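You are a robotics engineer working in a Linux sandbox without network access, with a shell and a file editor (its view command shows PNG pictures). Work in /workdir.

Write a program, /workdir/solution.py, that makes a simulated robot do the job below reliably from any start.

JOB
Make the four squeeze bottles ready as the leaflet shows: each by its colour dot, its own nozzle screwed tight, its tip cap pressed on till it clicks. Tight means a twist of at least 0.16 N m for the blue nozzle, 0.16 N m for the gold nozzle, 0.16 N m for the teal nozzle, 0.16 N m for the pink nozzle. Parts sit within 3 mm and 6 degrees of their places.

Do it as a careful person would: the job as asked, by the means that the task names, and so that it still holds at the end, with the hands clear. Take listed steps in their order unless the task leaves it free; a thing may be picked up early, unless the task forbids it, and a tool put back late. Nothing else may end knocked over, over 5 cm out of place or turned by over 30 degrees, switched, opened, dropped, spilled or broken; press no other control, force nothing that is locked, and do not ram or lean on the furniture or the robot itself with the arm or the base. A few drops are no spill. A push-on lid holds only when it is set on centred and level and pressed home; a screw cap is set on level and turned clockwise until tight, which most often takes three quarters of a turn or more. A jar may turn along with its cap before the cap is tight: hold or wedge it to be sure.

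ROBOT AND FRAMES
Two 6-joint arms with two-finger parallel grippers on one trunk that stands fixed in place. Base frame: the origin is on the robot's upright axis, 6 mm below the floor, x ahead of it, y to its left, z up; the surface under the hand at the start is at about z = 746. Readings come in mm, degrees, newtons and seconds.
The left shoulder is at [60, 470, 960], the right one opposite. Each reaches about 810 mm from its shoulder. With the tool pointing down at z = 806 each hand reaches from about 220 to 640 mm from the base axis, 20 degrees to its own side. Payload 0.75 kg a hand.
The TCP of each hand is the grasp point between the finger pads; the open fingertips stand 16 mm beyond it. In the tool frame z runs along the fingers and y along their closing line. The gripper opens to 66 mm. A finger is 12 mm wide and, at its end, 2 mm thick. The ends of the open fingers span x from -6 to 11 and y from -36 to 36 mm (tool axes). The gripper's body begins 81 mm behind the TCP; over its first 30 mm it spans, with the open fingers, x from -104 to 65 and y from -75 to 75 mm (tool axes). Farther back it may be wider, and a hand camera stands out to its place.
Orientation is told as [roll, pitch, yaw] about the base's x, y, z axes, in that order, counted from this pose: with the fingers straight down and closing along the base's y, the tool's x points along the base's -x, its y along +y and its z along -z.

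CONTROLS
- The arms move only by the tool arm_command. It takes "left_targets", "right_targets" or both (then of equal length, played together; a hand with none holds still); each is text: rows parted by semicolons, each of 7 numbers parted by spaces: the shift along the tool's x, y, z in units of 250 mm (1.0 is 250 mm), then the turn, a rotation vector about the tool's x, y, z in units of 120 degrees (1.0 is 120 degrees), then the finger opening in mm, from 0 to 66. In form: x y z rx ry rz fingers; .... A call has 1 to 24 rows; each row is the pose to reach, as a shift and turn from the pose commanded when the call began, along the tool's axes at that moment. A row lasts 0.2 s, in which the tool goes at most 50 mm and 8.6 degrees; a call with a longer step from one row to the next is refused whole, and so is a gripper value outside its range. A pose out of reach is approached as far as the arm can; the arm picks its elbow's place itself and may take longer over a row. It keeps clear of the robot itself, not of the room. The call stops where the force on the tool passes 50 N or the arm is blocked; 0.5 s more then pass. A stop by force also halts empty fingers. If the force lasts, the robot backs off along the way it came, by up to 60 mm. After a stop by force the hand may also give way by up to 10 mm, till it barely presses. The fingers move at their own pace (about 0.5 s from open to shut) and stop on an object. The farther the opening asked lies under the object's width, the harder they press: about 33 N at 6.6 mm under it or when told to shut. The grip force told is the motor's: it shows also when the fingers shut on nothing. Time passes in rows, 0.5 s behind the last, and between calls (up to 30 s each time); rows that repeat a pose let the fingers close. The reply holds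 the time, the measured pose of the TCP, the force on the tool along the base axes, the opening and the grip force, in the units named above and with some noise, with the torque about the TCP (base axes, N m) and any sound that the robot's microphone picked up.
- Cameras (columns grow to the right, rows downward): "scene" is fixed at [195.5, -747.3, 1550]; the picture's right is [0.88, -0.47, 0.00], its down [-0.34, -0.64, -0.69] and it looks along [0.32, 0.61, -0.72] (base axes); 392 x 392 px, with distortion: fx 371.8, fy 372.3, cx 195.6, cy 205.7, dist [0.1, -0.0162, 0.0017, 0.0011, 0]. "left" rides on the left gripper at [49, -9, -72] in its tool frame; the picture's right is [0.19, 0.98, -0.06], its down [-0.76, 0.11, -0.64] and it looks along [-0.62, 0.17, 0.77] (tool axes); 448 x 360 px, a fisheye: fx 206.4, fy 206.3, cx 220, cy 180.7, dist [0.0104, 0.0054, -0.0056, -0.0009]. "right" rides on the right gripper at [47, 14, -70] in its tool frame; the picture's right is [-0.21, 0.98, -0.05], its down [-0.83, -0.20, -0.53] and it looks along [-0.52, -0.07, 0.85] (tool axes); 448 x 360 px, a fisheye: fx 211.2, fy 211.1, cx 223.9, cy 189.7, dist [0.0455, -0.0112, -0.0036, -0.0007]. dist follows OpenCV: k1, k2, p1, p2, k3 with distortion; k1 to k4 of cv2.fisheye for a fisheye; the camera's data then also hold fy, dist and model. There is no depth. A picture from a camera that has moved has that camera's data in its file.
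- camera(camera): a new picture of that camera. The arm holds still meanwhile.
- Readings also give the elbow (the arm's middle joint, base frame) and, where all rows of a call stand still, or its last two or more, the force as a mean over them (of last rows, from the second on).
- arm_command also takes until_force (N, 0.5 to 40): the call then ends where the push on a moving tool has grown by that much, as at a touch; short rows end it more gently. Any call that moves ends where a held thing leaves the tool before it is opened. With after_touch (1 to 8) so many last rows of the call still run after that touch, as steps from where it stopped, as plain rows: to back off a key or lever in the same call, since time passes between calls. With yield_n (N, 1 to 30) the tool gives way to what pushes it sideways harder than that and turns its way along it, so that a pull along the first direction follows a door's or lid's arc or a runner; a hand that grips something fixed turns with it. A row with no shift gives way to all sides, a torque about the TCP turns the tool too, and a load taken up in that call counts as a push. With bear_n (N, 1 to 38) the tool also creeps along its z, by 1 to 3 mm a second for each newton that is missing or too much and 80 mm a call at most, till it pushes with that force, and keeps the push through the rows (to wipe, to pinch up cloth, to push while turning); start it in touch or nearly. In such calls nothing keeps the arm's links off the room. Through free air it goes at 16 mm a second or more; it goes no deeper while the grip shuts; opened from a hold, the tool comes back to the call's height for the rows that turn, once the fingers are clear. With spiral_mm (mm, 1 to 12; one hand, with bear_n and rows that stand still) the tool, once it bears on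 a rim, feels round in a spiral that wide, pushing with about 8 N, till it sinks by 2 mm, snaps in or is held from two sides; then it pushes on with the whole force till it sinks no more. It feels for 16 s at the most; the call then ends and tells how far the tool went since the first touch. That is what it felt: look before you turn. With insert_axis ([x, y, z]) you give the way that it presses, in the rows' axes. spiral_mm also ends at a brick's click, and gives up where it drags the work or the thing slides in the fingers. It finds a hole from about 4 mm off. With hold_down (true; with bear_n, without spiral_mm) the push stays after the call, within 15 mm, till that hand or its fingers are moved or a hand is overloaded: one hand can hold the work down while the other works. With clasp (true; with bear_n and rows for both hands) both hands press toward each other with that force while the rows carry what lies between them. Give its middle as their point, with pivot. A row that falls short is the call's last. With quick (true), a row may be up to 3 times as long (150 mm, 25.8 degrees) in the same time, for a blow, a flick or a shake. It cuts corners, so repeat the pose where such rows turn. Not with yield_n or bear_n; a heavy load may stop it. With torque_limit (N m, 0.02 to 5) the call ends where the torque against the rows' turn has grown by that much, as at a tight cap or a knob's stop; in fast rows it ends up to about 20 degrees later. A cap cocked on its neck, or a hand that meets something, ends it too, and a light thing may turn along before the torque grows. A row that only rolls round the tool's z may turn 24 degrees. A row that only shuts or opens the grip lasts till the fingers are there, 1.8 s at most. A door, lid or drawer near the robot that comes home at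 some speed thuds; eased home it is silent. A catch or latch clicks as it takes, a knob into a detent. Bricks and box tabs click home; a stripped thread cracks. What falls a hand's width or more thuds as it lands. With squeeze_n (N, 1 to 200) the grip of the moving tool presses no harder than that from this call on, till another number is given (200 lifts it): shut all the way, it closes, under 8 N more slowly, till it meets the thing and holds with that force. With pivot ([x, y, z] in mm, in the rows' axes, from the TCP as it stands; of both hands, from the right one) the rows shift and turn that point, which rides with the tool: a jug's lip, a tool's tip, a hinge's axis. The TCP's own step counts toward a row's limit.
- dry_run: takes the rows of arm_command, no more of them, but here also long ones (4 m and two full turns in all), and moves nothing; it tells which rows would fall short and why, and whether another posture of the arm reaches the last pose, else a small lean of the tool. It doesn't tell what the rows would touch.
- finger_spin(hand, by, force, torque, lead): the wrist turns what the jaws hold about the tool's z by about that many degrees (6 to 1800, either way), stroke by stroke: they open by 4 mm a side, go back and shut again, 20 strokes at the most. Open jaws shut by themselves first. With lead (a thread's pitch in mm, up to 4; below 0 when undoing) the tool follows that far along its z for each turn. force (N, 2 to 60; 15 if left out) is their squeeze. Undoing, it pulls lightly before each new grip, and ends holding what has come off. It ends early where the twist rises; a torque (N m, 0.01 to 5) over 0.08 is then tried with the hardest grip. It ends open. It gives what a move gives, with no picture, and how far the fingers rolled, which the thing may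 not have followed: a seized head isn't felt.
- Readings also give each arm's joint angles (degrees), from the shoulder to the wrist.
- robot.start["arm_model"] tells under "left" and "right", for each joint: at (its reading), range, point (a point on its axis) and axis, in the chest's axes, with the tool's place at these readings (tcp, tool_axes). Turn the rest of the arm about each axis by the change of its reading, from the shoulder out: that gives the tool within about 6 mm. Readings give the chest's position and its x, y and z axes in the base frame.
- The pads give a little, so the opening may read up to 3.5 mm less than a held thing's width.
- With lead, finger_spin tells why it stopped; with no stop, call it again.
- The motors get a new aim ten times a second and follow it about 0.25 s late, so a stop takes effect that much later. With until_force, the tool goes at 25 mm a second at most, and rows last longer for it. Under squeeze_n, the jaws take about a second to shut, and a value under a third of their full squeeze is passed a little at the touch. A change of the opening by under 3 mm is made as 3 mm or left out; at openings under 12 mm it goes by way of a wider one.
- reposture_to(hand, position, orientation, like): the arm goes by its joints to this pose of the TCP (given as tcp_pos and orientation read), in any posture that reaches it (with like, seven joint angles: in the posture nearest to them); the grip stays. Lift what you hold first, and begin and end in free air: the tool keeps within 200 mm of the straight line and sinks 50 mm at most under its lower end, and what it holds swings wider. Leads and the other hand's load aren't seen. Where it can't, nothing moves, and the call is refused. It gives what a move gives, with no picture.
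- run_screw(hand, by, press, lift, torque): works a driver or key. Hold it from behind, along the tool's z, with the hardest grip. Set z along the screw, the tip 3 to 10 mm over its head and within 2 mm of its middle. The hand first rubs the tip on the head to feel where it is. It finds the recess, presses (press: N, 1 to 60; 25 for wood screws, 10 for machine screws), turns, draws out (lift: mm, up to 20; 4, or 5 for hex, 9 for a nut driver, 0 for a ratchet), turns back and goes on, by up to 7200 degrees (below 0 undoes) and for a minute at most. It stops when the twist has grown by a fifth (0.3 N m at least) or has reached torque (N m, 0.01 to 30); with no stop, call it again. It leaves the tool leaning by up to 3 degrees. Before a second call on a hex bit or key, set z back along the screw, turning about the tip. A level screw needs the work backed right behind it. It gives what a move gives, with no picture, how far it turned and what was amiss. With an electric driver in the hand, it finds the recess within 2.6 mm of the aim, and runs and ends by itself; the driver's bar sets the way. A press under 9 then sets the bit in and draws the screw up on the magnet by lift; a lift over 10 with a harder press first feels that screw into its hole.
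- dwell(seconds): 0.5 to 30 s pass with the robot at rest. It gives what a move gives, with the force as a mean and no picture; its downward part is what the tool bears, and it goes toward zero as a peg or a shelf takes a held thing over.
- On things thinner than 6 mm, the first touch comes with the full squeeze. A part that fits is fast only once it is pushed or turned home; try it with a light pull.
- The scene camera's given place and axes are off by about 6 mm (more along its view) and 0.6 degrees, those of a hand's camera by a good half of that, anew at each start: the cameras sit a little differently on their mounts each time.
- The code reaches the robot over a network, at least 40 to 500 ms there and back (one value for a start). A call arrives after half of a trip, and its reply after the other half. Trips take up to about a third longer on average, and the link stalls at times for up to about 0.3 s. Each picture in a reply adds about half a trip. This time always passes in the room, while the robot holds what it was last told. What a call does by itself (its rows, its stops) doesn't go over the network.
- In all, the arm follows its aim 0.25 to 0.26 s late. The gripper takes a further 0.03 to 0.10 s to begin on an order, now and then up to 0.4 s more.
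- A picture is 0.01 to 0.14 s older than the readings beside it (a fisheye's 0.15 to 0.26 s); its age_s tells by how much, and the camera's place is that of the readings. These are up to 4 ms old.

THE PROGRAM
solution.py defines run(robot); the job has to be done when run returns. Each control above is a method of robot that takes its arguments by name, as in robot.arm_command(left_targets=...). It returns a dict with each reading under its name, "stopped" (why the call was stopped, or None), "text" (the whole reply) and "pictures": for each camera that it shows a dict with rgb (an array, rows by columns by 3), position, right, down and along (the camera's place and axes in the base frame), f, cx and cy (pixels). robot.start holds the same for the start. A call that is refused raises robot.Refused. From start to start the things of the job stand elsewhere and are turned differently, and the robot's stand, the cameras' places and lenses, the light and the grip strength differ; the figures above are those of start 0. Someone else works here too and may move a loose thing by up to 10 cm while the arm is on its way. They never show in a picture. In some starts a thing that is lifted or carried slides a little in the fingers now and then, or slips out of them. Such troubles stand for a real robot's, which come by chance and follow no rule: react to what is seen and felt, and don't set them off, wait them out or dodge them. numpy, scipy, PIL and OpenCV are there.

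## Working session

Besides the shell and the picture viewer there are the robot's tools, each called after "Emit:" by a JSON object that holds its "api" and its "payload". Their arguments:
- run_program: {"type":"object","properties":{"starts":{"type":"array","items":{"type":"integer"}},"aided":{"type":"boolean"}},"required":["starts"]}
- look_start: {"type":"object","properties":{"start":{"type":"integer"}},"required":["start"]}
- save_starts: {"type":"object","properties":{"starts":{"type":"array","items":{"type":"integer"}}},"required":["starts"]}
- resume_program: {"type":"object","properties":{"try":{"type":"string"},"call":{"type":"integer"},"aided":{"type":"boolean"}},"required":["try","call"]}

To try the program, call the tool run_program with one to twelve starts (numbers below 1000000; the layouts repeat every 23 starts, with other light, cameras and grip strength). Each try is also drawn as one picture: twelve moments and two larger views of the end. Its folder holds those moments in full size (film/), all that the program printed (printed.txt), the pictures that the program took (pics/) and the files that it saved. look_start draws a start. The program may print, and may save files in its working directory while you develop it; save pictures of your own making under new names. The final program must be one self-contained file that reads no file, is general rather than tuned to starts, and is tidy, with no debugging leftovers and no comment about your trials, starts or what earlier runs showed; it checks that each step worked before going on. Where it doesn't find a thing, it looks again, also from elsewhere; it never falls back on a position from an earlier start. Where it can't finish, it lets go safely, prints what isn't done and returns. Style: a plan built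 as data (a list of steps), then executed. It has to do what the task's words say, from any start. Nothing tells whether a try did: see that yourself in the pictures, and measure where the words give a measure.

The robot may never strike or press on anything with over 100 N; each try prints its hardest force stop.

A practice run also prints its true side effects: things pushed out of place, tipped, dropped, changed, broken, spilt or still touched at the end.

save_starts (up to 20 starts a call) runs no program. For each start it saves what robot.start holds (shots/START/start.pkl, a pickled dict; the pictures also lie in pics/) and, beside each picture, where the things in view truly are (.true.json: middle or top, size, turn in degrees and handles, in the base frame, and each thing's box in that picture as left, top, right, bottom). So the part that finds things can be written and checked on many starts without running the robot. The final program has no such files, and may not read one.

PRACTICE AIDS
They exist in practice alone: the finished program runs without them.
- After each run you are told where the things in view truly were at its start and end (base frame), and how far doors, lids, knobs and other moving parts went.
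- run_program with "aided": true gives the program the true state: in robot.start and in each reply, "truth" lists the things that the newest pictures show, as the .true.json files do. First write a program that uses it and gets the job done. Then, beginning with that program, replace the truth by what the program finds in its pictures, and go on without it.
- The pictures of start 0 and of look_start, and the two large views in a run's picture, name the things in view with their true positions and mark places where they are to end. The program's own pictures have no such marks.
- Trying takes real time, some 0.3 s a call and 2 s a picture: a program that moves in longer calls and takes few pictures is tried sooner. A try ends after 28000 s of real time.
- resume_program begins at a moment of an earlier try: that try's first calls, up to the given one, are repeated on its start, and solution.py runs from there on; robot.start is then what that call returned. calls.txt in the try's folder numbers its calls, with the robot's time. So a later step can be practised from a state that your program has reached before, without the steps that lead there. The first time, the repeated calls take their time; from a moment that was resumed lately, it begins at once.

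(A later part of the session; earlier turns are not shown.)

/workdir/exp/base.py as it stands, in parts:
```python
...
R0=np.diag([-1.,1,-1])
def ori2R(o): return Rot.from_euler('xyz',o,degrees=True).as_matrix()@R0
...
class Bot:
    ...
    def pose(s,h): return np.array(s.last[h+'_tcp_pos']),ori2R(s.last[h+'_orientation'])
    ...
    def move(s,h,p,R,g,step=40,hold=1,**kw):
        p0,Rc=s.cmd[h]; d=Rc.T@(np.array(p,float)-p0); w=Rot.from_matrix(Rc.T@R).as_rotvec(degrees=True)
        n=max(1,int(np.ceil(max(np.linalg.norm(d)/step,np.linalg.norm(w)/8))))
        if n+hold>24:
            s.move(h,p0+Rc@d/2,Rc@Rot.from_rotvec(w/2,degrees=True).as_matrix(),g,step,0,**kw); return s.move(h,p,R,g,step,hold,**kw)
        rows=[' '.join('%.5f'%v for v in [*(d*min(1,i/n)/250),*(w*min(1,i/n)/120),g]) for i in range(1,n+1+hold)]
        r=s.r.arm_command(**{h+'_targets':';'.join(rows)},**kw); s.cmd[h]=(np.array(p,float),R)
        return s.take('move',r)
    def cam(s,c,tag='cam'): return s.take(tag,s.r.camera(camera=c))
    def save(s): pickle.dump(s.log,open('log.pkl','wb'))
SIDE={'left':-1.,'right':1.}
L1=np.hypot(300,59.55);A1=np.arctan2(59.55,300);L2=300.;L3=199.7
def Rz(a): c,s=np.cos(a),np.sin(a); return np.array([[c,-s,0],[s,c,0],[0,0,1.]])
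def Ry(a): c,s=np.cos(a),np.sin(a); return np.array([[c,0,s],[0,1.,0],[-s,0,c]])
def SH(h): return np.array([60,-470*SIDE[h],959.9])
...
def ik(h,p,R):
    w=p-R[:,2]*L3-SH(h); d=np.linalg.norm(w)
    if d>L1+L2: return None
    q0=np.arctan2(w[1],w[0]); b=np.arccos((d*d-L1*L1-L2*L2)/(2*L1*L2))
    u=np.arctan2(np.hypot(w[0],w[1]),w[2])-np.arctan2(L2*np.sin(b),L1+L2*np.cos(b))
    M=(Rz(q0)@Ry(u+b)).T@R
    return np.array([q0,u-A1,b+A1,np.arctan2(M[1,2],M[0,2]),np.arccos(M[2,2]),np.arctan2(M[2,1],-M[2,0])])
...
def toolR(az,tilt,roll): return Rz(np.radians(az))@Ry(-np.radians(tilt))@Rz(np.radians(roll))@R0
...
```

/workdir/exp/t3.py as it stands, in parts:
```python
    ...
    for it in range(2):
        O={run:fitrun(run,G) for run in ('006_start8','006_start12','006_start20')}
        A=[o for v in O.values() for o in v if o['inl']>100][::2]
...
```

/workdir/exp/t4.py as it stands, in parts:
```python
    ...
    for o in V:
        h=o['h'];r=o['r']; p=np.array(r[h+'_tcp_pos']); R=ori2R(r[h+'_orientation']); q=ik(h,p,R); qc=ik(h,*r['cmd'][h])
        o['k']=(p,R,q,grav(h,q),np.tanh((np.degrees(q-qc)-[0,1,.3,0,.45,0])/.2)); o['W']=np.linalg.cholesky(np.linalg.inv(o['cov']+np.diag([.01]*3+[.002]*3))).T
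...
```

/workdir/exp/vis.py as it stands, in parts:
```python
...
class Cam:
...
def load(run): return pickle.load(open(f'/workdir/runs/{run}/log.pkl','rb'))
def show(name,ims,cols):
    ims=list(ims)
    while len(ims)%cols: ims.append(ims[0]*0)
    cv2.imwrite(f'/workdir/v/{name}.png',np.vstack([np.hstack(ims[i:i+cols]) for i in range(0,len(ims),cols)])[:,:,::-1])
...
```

Emit:
{"api": "run_program", "payload": {"starts": [0]}}

```text
start 0: the program ran to its end; ended at 40 s after 33 calls; force stops 1, the hardest at 67 N; side effects: none; picture: runs/007_start0/film.png
truly, at the start (base frame, mm): squeeze bottle holder middle [580.0, -228.0, 766.0], turned -12.0 degrees; blue squeeze bottle middle [564.0, 260.0, 804.0], turned 74.0 degrees; gold squeeze bottle middle [620.0, 38.0, 804.0], turned 157.0 degrees; teal squeeze bottle middle [687.0, 218.0, 804.0], turned 171.0 degrees; pink squeeze bottle middle [559.0, 185.0, 804.0], turned 171.0 degrees; blue nozzle middle [591.0, -555.0, 777.0], turned 87.0 degrees; gold nozzle middle [623.0, -378.0, 770.0], turned -58.0 degrees; teal nozzle middle [656.0, -433.0, 770.0], turned -44.0 degrees; pink nozzle middle [539.0, -484.0, 770.0], turned -27.0 degrees; blue tip cap middle [392.0, -399.0, 753.0], turned -50.0 degrees; gold tip cap middle [444.0, -524.0, 762.0], turned 54.0 degrees; teal tip cap middle [514.0, -337.0, 762.0], turned -99.0 degrees; pink tip cap middle [308.0, -428.0, 753.0], turned -25.0 degrees; nozzle board middle [559.0, -473.0, 751.0], turned -105.0 degrees; bottle board middle [631.0, 148.0, 751.0], turned -117.0 degrees
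truly, at the end (base frame, mm): squeeze bottle holder middle [580.0, -228.0, 766.0], turned -12.0 degrees; blue squeeze bottle middle [564.0, 260.0, 804.0], turned 74.0 degrees; gold squeeze bottle middle [620.0, 38.0, 804.0], turned 157.0 degrees; teal squeeze bottle middle [687.0, 218.0, 804.0], turned 171.0 degrees; pink squeeze bottle middle [559.0, 185.0, 804.0], turned 171.0 degrees; blue nozzle middle [591.0, -555.0, 777.0], turned 87.0 degrees; gold nozzle middle [623.0, -378.0, 770.0], turned -58.0 degrees; teal nozzle middle [656.0, -433.0, 770.0], turned -44.0 degrees; pink nozzle middle [539.0, -484.0, 770.0], turned -27.0 degrees; blue tip cap middle [392.0, -399.0, 753.0], turned -50.0 degrees; gold tip cap middle [444.0, -524.0, 762.0], turned 54.0 degrees; teal tip cap middle [514.0, -337.0, 762.0], turned -99.0 degrees; pink tip cap middle [308.0, -428.0, 753.0], turned -25.0 degrees; bottle board middle [631.0, 148.0, 751.0], turned -117.0 degrees; nozzle board middle [559.0, -473.0, 751.0], turned -105.0 degrees
 2.0, 4.1] [-0.23, 0.11, 0.03] 16.9 None {}
780 [379.9, -101.9, 779.2] [-0.3, 0.1, 0.2] [2.5, 3.1, 3.8] [-0.23, 0.12, 0.04] 18.0 None {}
775 [379.0, -102.3, 772.6] [-0.5, 0.3, 0.2] [0.0, 0.6, 3.0] [-0.21, 0.14, 0.07] 19.1 None {}
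770 [379.1, -100.9, 769.0] [-0.3, 0.1, 0.2] [2.9, 2.4, 3.7] [-0.21, 0.13, 0.07] 20.3 None {}
765 [379.2, -101.1, 763.7] [-0.3, 0.1, 0.1] [2.7, 2.2, 4.3] [-0.22, 0.15, 0.01] 21.4 None {}
760 [379.3, -101.4, 762.5] [-0.3, 0.1, 0.1] [1.8, 0.2, 9.6] [-0.25, 0.25, 0.0] 22.5 None {}
750 [379.6, -101.3, 762.5] [-0.2, 0.1, 0.1] [-6.0, -8.9, 26.0] [-0.44, 0.58, 0.02] 23.6 None {}
740 [379.8, -101.3, 762.4] [-0.2, 0.0, 0.3] [-14.3, -18.3, 38.0] [-0.55, 0.77, 0.09] 24.8 None {}
730 [379.7, -100.6, 762.4] [-0.1, -0.1, 0.4] [2.2, 3.9, 3.3] [-0.09, 0.13, 0.02] 25.9 stopped in row 2 (right hand): the force on the tool passed its limit at 67 N (the readings are from after the stop); the commanded pose is now the measured one {'stops so far': '1, the hardest at 67 N'}
750 [377.3, -103.6, 768.1] [-1.0, 0.7, 0.4] [4.6, 6.1, -5.4] [0.2, -0.15, -0.01] 27.0 None {'stops so far': '1, the hardest at 67 N'}
770 [376.5, -104.5, 788.0] [-1.1, 0.8, 0.5] [3.7, 4.7, -5.6] [0.24, -0.16, -0.01] 28.1 None {'stops so far': '1, the hardest at 67 N'}
810 [375.6, -104.7, 824.1] [-1.4, 1.1, 0.4] [-0.7, -1.7, -6.0] [0.24, -0.09, -0.01] 29.3 None {'stops so far': '1, the hardest at 67 N'}
until5 [381.6, -98.0, 821.7] [0.6, -0.8, 0.4] [1.7, 1.2, -1.4] [0.21, -0.11, -0.04] 31.5 stopped in row 4 (right hand): the force on the tool changed by as much as was asked; the commanded pose now lies on the row's line, as far along as the tool got {'stops so far': '1, the hardest at 67 N'}
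same [381.6, -98.0, 821.7] [0.6, -0.8, 0.4] [2.0, 1.1, -0.8] [0.18, -0.11, -0.04] 32.6 None {'stops so far': '1, the hardest at 67 N'}
up40 [377.3, -103.1, 845.8] [-0.8, 0.4, 0.4] [-1.5, -1.9, -5.8] [0.21, -0.15, -0.03] 33.8 None {'stops so far': '1, the hardest at 67 N'}
dn30 [383.2, -96.1, 841.6] [1.4, -1.5, 0.4] [2.0, 2.8, 4.7] [-0.13, 0.2, -0.01] 34.9 None {'stops so far': '1, the hardest at 67 N'}
bear20 [384.5, -95.1, 775.1] [1.0, -1.2, 0.4] [1.0, 2.7, 2.6] [-0.24, 0.19, 0.0] 37.8 None {'stops so far': '1, the hardest at 67 N'}
same [384.2, -95.1, 774.6] [1.0, -1.2, 0.4] [1.1, 1.5, 4.8] [-0.21, 0.2, -0.03] 39.0 None {'stops so far': '1, the hardest at 67 N'}
up40 [379.2, -101.2, 793.5] [-0.6, 0.2, 0.4] [5.6, 6.7, -4.8] [0.2, -0.19, -0.01] 40.2 None {'stops so far': '1, the hardest at 67 N'}
```

```bash
cd /workdir; cat $(ls -d runs/* | tail -1)/printed.txt
```

```text
go [380.3, -103.3, 829.7] [-0.7, 0.5, 0.1] [-7.3, -10.1, 0.7] [0.19, -0.18, 0.05] 2.8 None {}
same [380.3, -103.3, 829.6] [-0.7, 0.5, 0.1] [-8.7, -9.7, 0.3] [0.15, -0.24, 0.04] 4.0 None {}
same [380.3, -103.3, 829.6] [-0.7, 0.5, 0.1] [-8.2, -11.1, 0.9] [0.15, -0.2, 0.03] 5.1 None {}
same [380.3, -103.3, 829.6] [-0.7, 0.5, 0.1] [-8.6, -10.3, 0.6] [0.16, -0.24, 0.01] 6.2 None {}
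dn2 [380.3, -103.4, 829.3] [-0.7, 0.5, 0.1] [-3.2, -4.2, 1.6] [-0.14, 0.1, 0.05] 7.2 None {}
dn2 [379.8, -103.5, 826.8] [-0.8, 0.6, 0.1] [-5.1, -6.9, 2.0] [-0.21, 0.11, 0.08] 8.1 None {}
dn2 [379.7, -103.1, 824.6] [-0.8, 0.6, 0.1] [-3.9, -4.8, 2.1] [-0.25, 0.11, 0.03] 9.0 None {}
dn2 [380.3, -102.7, 822.1] [-0.8, 0.6, 0.1] [-4.2, -4.4, 2.7] [-0.23, 0.12, 0.07] 9.9 None {}
dn2 [381.1, -101.9, 821.1] [-0.5, 0.4, 0.1] [-0.4, -1.3, 3.2] [-0.21, 0.11, 0.06] 10.9 None {}
dn2 [381.4, -101.3, 819.6] [-0.5, 0.3, 0.1] [-0.4, -0.9, 3.0] [-0.24, 0.11, 0.04] 11.8 None {}
dn2 [381.9, -100.9, 818.1] [-0.3, 0.2, 0.1] [2.8, 1.5, 3.5] [-0.24, 0.1, 0.09] 12.7 None {}
dn2 [382.1, -100.8, 816.6] [-0.3, 0.2, 0.1] [2.5, 2.1, 3.5] [-0.22, 0.18, 0.05] 13.7 None {}
repost [381.4, -101.2, 808.7] [-0.3, 0.1, 0.1] [2.8, 3.0, 3.3] [-0.26, 0.09, 0.07] 14.6 None {}
same [381.4, -101.2, 808.5] [-0.3, 0.1, 0.1] [2.3, 2.1, 3.4] [-0.24, 0.13, 0.06] 15.8 None {}
790 [380.8, -101.2, 788.8] [-0.3, 0.2, 0.2] [3.8, 2.0, 4.1] [-0.23, 0.11, 0.03] 16.9 None {}
780 [379.9, -101.9, 779.2] [-0.3, 0.1, 0.2] [2.5, 3.1, 3.8] [-0.23, 0.12, 0.04] 18.0 None {}
775 [379.0, -102.3, 772.6] [-0.5, 0.3, 0.2] [0.0, 0.6, 3.0] [-0.21, 0.14, 0.07] 19.1 None {}
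770 [379.1, -100.9, 769.0] [-0.3, 0.1, 0.2] [2.9, 2.4, 3.7] [-0.21, 0.13, 0.07] 20.3 None {}
765 [379.2, -101.1, 763.7] [-0.3, 0.1, 0.1] [2.7, 2.2, 4.3] [-0.22, 0.15, 0.01] 21.4 None {}
760 [379.3, -101.4, 762.5] [-0.3, 0.1, 0.1] [1.8, 0.2, 9.6] [-0.25, 0.25, 0.0] 22.5 None {}
750 [379.6, -101.3, 762.5] [-0.2, 0.1, 0.1] [-6.0, -8.9, 26.0] [-0.44, 0.58, 0.02] 23.6 None {}
740 [379.8, -101.3, 762.4] [-0.2, 0.0, 0.3] [-14.3, -18.3, 38.0] [-0.55, 0.77, 0.09] 24.8 None {}
730 [379.7, -100.6, 762.4] [-0.1, -0.1, 0.4] [2.2, 3.9, 3.3] [-0.09, 0.13, 0.02] 25.9 stopped in row 2 (right hand): the force on the tool passed its limit at 67 N (the readings are from after the stop); the commanded pose is now the measured one {'stops so far': '1, the hardest at 67 N'}
750 [377.3, -103.6, 768.1] [-1.0, 0.7, 0.4] [4.6, 6.1, -5.4] [0.2, -0.15, -0.01] 27.0 None {'stops so far': '1, the hardest at 67 N'}
770 [376.5, -104.5, 788.0] [-1.1, 0.8, 0.5] [3.7, 4.7, -5.6] [0.24, -0.16, -0.01] 28.1 None {'stops so far': '1, the hardest at 67 N'}
810 [375.6, -104.7, 824.1] [-1.4, 1.1, 0.4] [-0.7, -1.7, -6.0] [0.24, -0.09, -0.01] 29.3 None {'stops so far': '1, the hardest at 67 N'}
until5 [381.6, -98.0, 821.7] [0.6, -0.8, 0.4] [1.7, 1.2, -1.4] [0.21, -0.11, -0.04] 31.5 stopped in row 4 (right hand): the force on the tool changed by as much as was asked; the commanded pose now lies on the row's line, as far along as the tool got {'stops so far': '1, the hardest at 67 N'}
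same [381.6, -98.0, 821.7] [0.6, -0.8, 0.4] [2.0, 1.1, -0.8] [0.18, -0.11, -0.04] 32.6 None {'stops so far': '1, the hardest at 67 N'}
up40 [377.3, -103.1, 845.8] [-0.8, 0.4, 0.4] [-1.5, -1.9, -5.8] [0.21, -0.15, -0.03] 33.8 None {'stops so far': '1, the hardest at 67 N'}
dn30 [383.2, -96.1, 841.6] [1.4, -1.5, 0.4] [2.0, 2.8, 4.7] [-0.13, 0.2, -0.01] 34.9 None {'stops so far': '1, the hardest at 67 N'}
bear20 [384.5, -95.1, 775.1] [1.0, -1.2, 0.4] [1.0, 2.7, 2.6] [-0.24, 0.19, 0.0] 37.8 None {'stops so far': '1, the hardest at 67 N'}
same [384.2, -95.1, 774.6] [1.0, -1.2, 0.4] [1.1, 1.5, 4.8] [-0.21, 0.2, -0.03] 39.0 None {'stops so far': '1, the hardest at 67 N'}
up40 [379.2, -101.2, 793.5] [-0.6, 0.2, 0.4] [5.6, 6.7, -4.8] [0.2, -0.19, -0.01] 40.2 None {'stops so far': '1, the hardest at 67 N'}
```

```bash
cd /workdir; cat > exp/t5.py <<'E'
from vis import *
import matplotlib; matplotlib.use('Agg'); import matplotlib.pyplot as plt
def grav(h,q):
    B=Rz(q[0]); s=SH(h); e=s+B@Ry(q[1]+A1)[:,2]*L1; F=B@Ry(q[1]+q[2]); w=e+F[:,2]*L2; W=F@Rz(q[3]); R=W@Ry(q[4])@Rz(q[5])
    ms=[((s+e)/2,.8),((e+w)/2,.8),(w+R@[-10,0,80],.7)]
    f=lambda o,ax,k:sum(np.cross(p-o,[0,0,-m*.00981])@ax for p,m in ms[k:])
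    return np.array([q[0],f(s,B[:,1],0),f(e,B[:,1],1),f(w,F[:,2],2),f(w,W[:,1],2),q[5]])
fig,ax=plt.subplots(2,3,figsize=(14,7))
for k,(run,h) in enumerate([(r,h) for r in ('006_start8','006_start12','006_start20') for h in SIDE]):
    D=[];last=None
    for tag,r in load(run):
        if tag!='move': continue
        q=ik(h,np.array(r[h+'_tcp_pos']),ori2R(r[h+'_orientation'])); qc=ik(h,*r['cmd'][h])
        if last is None or np.abs(qc-last).max()>1e-3: D.append((grav(h,q),np.degrees(q-qc)))
        last=qc
    D=np.array(D)
    for j in range(6): ax.flat[j].plot(D[:,0,j],D[:,1,j],'.')
plt.tight_layout(); plt.savefig('/workdir/v/a.png',dpi=80)
E
python3 exp/t5.py
```

```text
Traceback (most recent call last):
  File "/workdir/exp/t5.py", line 2, in <module>
    import matplotlib; matplotlib.use('Agg'); import matplotlib.pyplot as plt
    ^^^^^^^^^^^^^^^^^
ModuleNotFoundError: No module named 'matplotlib'
```

View /workdir/v/a.png

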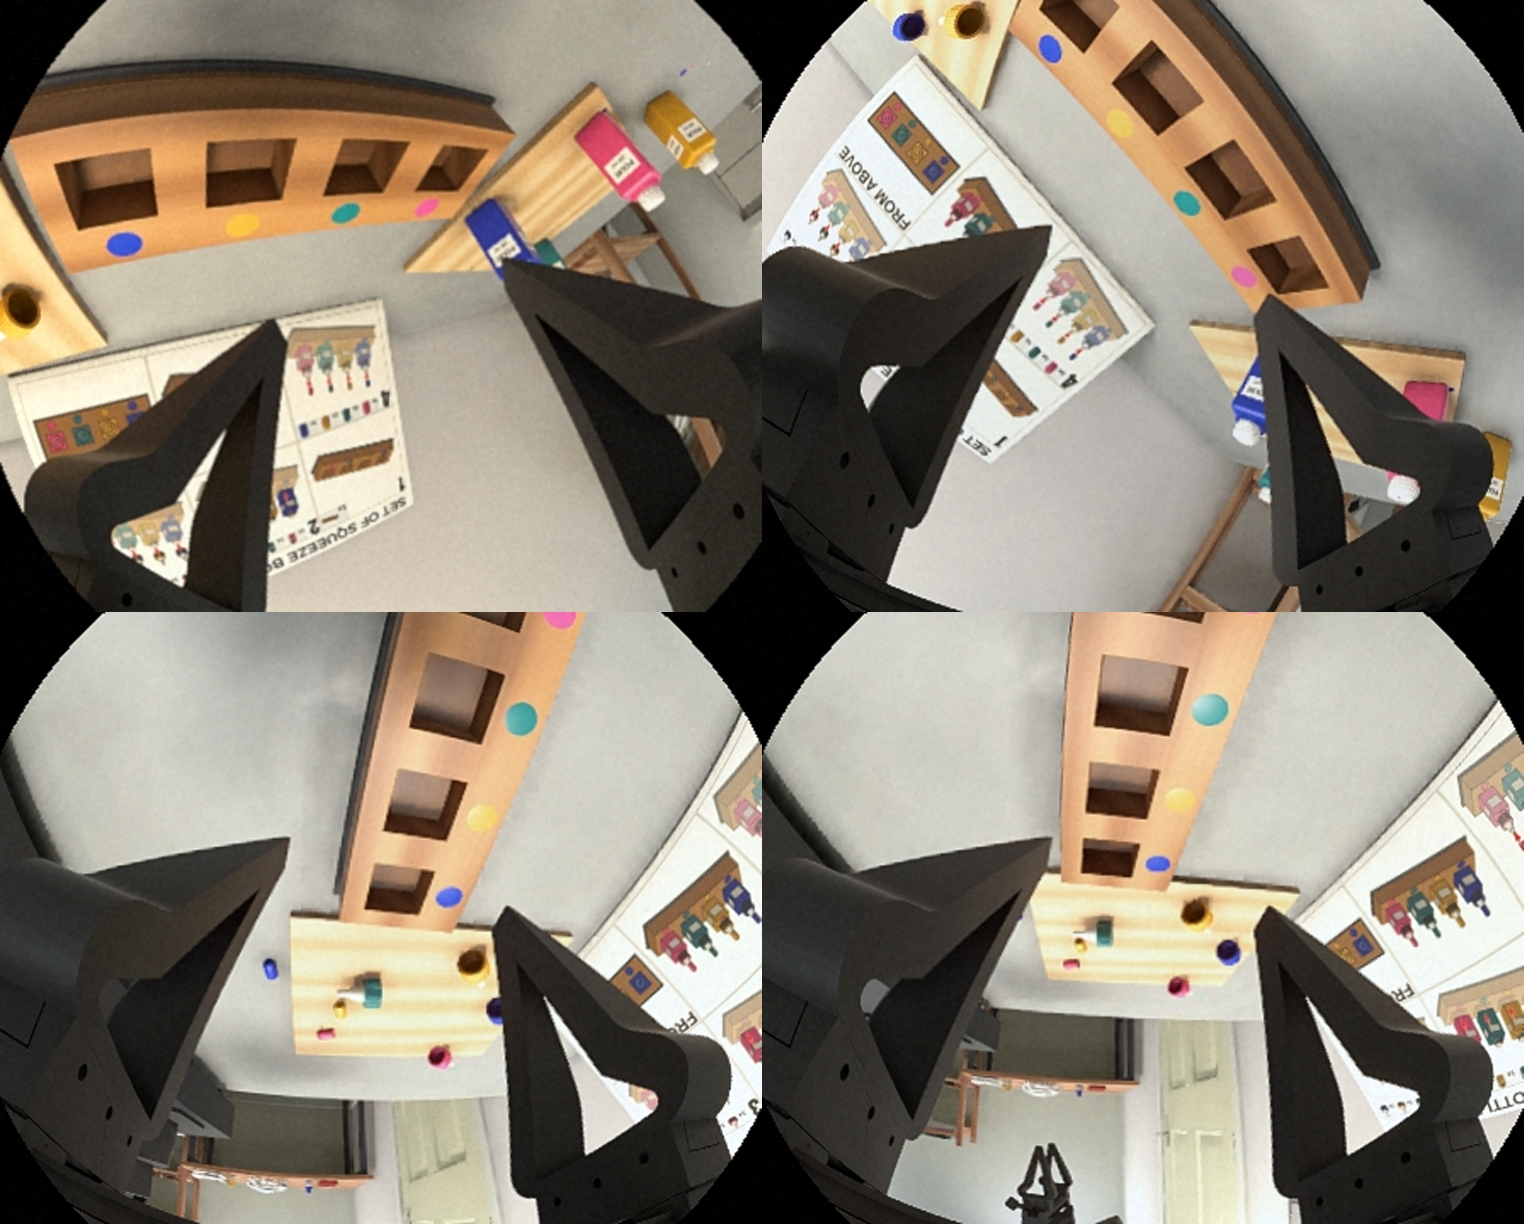

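```bash
cd /workdir; python3 - <<'E'
s=open('exp/t5.py').read().replace("import matplotlib; matplotlib.use('Agg'); import matplotlib.pyplot as plt\n","")
s=s[:s.index('fig,ax')]+'''
for k,(run,h) in enumerate([(r,h) for r in ('006_start8','006_start12','006_start20') for h in SIDE]):
    D=[];last=None
    for tag,r in load(run):
        if tag!='move': continue
        q=ik(h,np.array(r[h+'_tcp_pos']),ori2R(r[h+'_orientation'])); p,R=r['cmd'][h]; qc=ik(h,p,R)
        if last is not None and np.abs(p-last[0]).max()>1:
            qb=ik(h,p+.12*(last[0]-p),R@Rot.from_rotvec(.12*Rot.from_matrix(R.T@last[1]).as_rotvec()).as_matrix())
            D.append((grav(h,q),np.degrees(q-qc),np.degrees(qc-qb)))
        last=(p,R)
    D=np.array(D); out=[]
    for j in range(6):
        m=np.abs(D[:,2,j])>(1.2 if j==1 else .7); A=np.c_[np.ones(m.sum()),-np.sign(D[m,2,j])]
        if j in(1,2,4): A=np.c_[A,D[m,0,j]-{1:7,2:3,4:.25}[j]]
        x=np.linalg.lstsq(A,D[m,1,j],rcond=None)[0]; out.append('%s~%.2f'%(x,(A@x-D[m,1,j]).std()))
    print(*out)
'''
open('exp/t5.py','w').write(s)
E
python3 exp/t5.py
```

```text
[-0.02  0.13]~0.12 [0.69 0.92 0.28]~0.38 [-0.2   0.23 -1.07]~0.72 [-0.02  0.3 ]~0.33 [1.22 0.14 0.7 ]~0.42 [0.15 0.41]~0.44
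[-0.04  0.15]~0.13 [0.87 1.1  0.16]~0.14 [ 0.01  0.36 -0.83]~0.32 [0.13 0.29]~0.31 [0.78 0.2  0.51]~0.20 [-0.35  0.34]~0.37
[-0.01  0.15]~0.10 [0.98 1.02 0.32]~0.42 [-0.85  0.05  0.3 ]~0.86 [-0.03  0.47]~0.53 [1.07 0.23 0.  ]~0.54 [0.17 0.54]~0.57
[-0.03  0.11]~0.13 [0.97 1.16 0.15]~0.19 [-0.04  0.4  -0.15]~0.32 [0.08 0.32]~0.33 [0.86 0.19 0.63]~0.26 [-0.14  0.15]~0.35
[0.08 0.08]~0.15 [0.67 0.94 0.13]~0.21 [ 0.13  0.31 -0.96]~0.32 [-0.2   0.27]~0.26 [0.97 0.35 1.09]~0.30 [0.26 0.33]~0.33
[-0.06  0.15]~0.15 [0.9  1.18 0.16]~0.40 [-1.21  0.28  2.19]~0.61 [0.19 0.33]~0.55 [ 0.74  0.14 -0.27]~0.38 [-0.27  0.3 ]~0.63
```

```bash
cd /workdir; cat exp/base.py > solution.py; cat >> solution.py <<'E'
def run(robot):
    b=Bot(robot)
    for h in SIDE: b.cmd[h]=(b.pose(h)[0],R0)
    b.move('right',[380,-130,830],R0,66)
    b.move('left',[390,20,930],toolR(-70,62,0),66)
    for yaw,g in ((0,66),(45,66),(90,66),(90,25),(90,0),(0,25),(-90,25),(-90,66)):
        b.move('right',[380,-130,830],toolR(yaw,0,0),g,hold=2); b.cam('left','grip'); b.cam('right','own')
    b.move('left',[330,300,1020],R0,66)
    for p,R in (([330,-400,950],toolR(0,-30,0)),([330,-200,950],toolR(0,-30,0))):
        b.move('right',p,R,66); b.cam('right','trunk')
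    b.save()
E
```

```text
(no output)
```

Emit:
{"api": "run_program", "payload": {"starts": [20], "aided": true}}

```text
start 20: the program ran to its end; ended at 32 s after 31 calls; force stops 0; side effects: none; picture: runs/008_start20/film.png
truly, at the start (base frame, mm): squeeze bottle holder middle [525.0, 68.0, 764.0], turned 169.0 degrees; blue squeeze bottle middle [464.0, 352.0, 801.0], turned -113.0 degrees; gold squeeze bottle middle [405.0, 231.0, 801.0], turned -69.0 degrees; teal squeeze bottle middle [570.0, 286.0, 801.0], turned 110.0 degrees; pink squeeze bottle middle [547.0, 399.0, 801.0], turned -14.0 degrees; blue nozzle middle [673.0, -390.0, 768.0], turned -102.0 degrees; gold nozzle middle [602.0, -158.0, 768.0], turned -55.0 degrees; teal nozzle middle [680.0, -215.0, 768.0], turned 32.0 degrees; pink nozzle middle [508.0, -242.0, 768.0], turned 145.0 degrees; blue tip cap middle [431.0, -243.0, 760.0], turned 172.0 degrees; gold tip cap middle [454.0, -371.0, 760.0], turned 143.0 degrees; teal tip cap middle [321.0, -205.0, 750.0], turned -99.0 degrees; pink tip cap middle [403.0, -358.0, 760.0], turned 122.0 degrees; nozzle board middle [522.0, -287.0, 749.0], turned -78.0 degrees
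truly, at the end (base frame, mm): squeeze bottle holder middle [525.0, 68.0, 764.0], turned 169.0 degrees; blue squeeze bottle middle [464.0, 352.0, 801.0], turned -113.0 degrees; gold squeeze bottle middle [405.0, 231.0, 801.0], turned -69.0 degrees; teal squeeze bottle middle [570.0, 286.0, 801.0], turned 110.0 degrees; pink squeeze bottle middle [547.0, 399.0, 801.0], turned -14.0 degrees; blue nozzle middle [673.0, -390.0, 768.0], turned -102.0 degrees; gold nozzle middle [602.0, -158.0, 768.0], turned -55.0 degrees; teal nozzle middle [680.0, -215.0, 768.0], turned 32.0 degrees; pink nozzle middle [508.0, -242.0, 768.0], turned 145.0 degrees; blue tip cap middle [431.0, -243.0, 760.0], turned 172.0 degrees; gold tip cap middle [454.0, -371.0, 760.0], turned 143.0 degrees; teal tip cap middle [321.0, -205.0, 750.0], turned -99.0 degrees; pink tip cap middle [403.0, -358.0, 760.0], turned 122.0 degrees; nozzle board middle [522.0, -287.0, 749.0], turned -78.0 degrees; bottle board middle [532.0, 328.0, 749.0], turned -97.0 degrees
```

```bash
cd /workdir; ls runs; cat > exp/t6.py <<'E'
from vis import *
L=load('008_start20'); ims=[]
for tag,r in L:
    if tag!='grip': continue
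    c=Cam(r['pictures']['left']); im=(255*(c.rgb/255.)**.55).astype(np.uint8)[::-1,::-1]
    ims.append(cv2.resize(im,None,fx=1.2,fy=1.2,interpolation=cv2.INTER_CUBIC))
show('a',[ims[i] for i in (0,1,2,4,6,7)],3)
E
python3 exp/t6.py
```

```text
002_start1
004_start0
005_start5
006_start12
006_start20
006_start8
007_start0
008_start20
```

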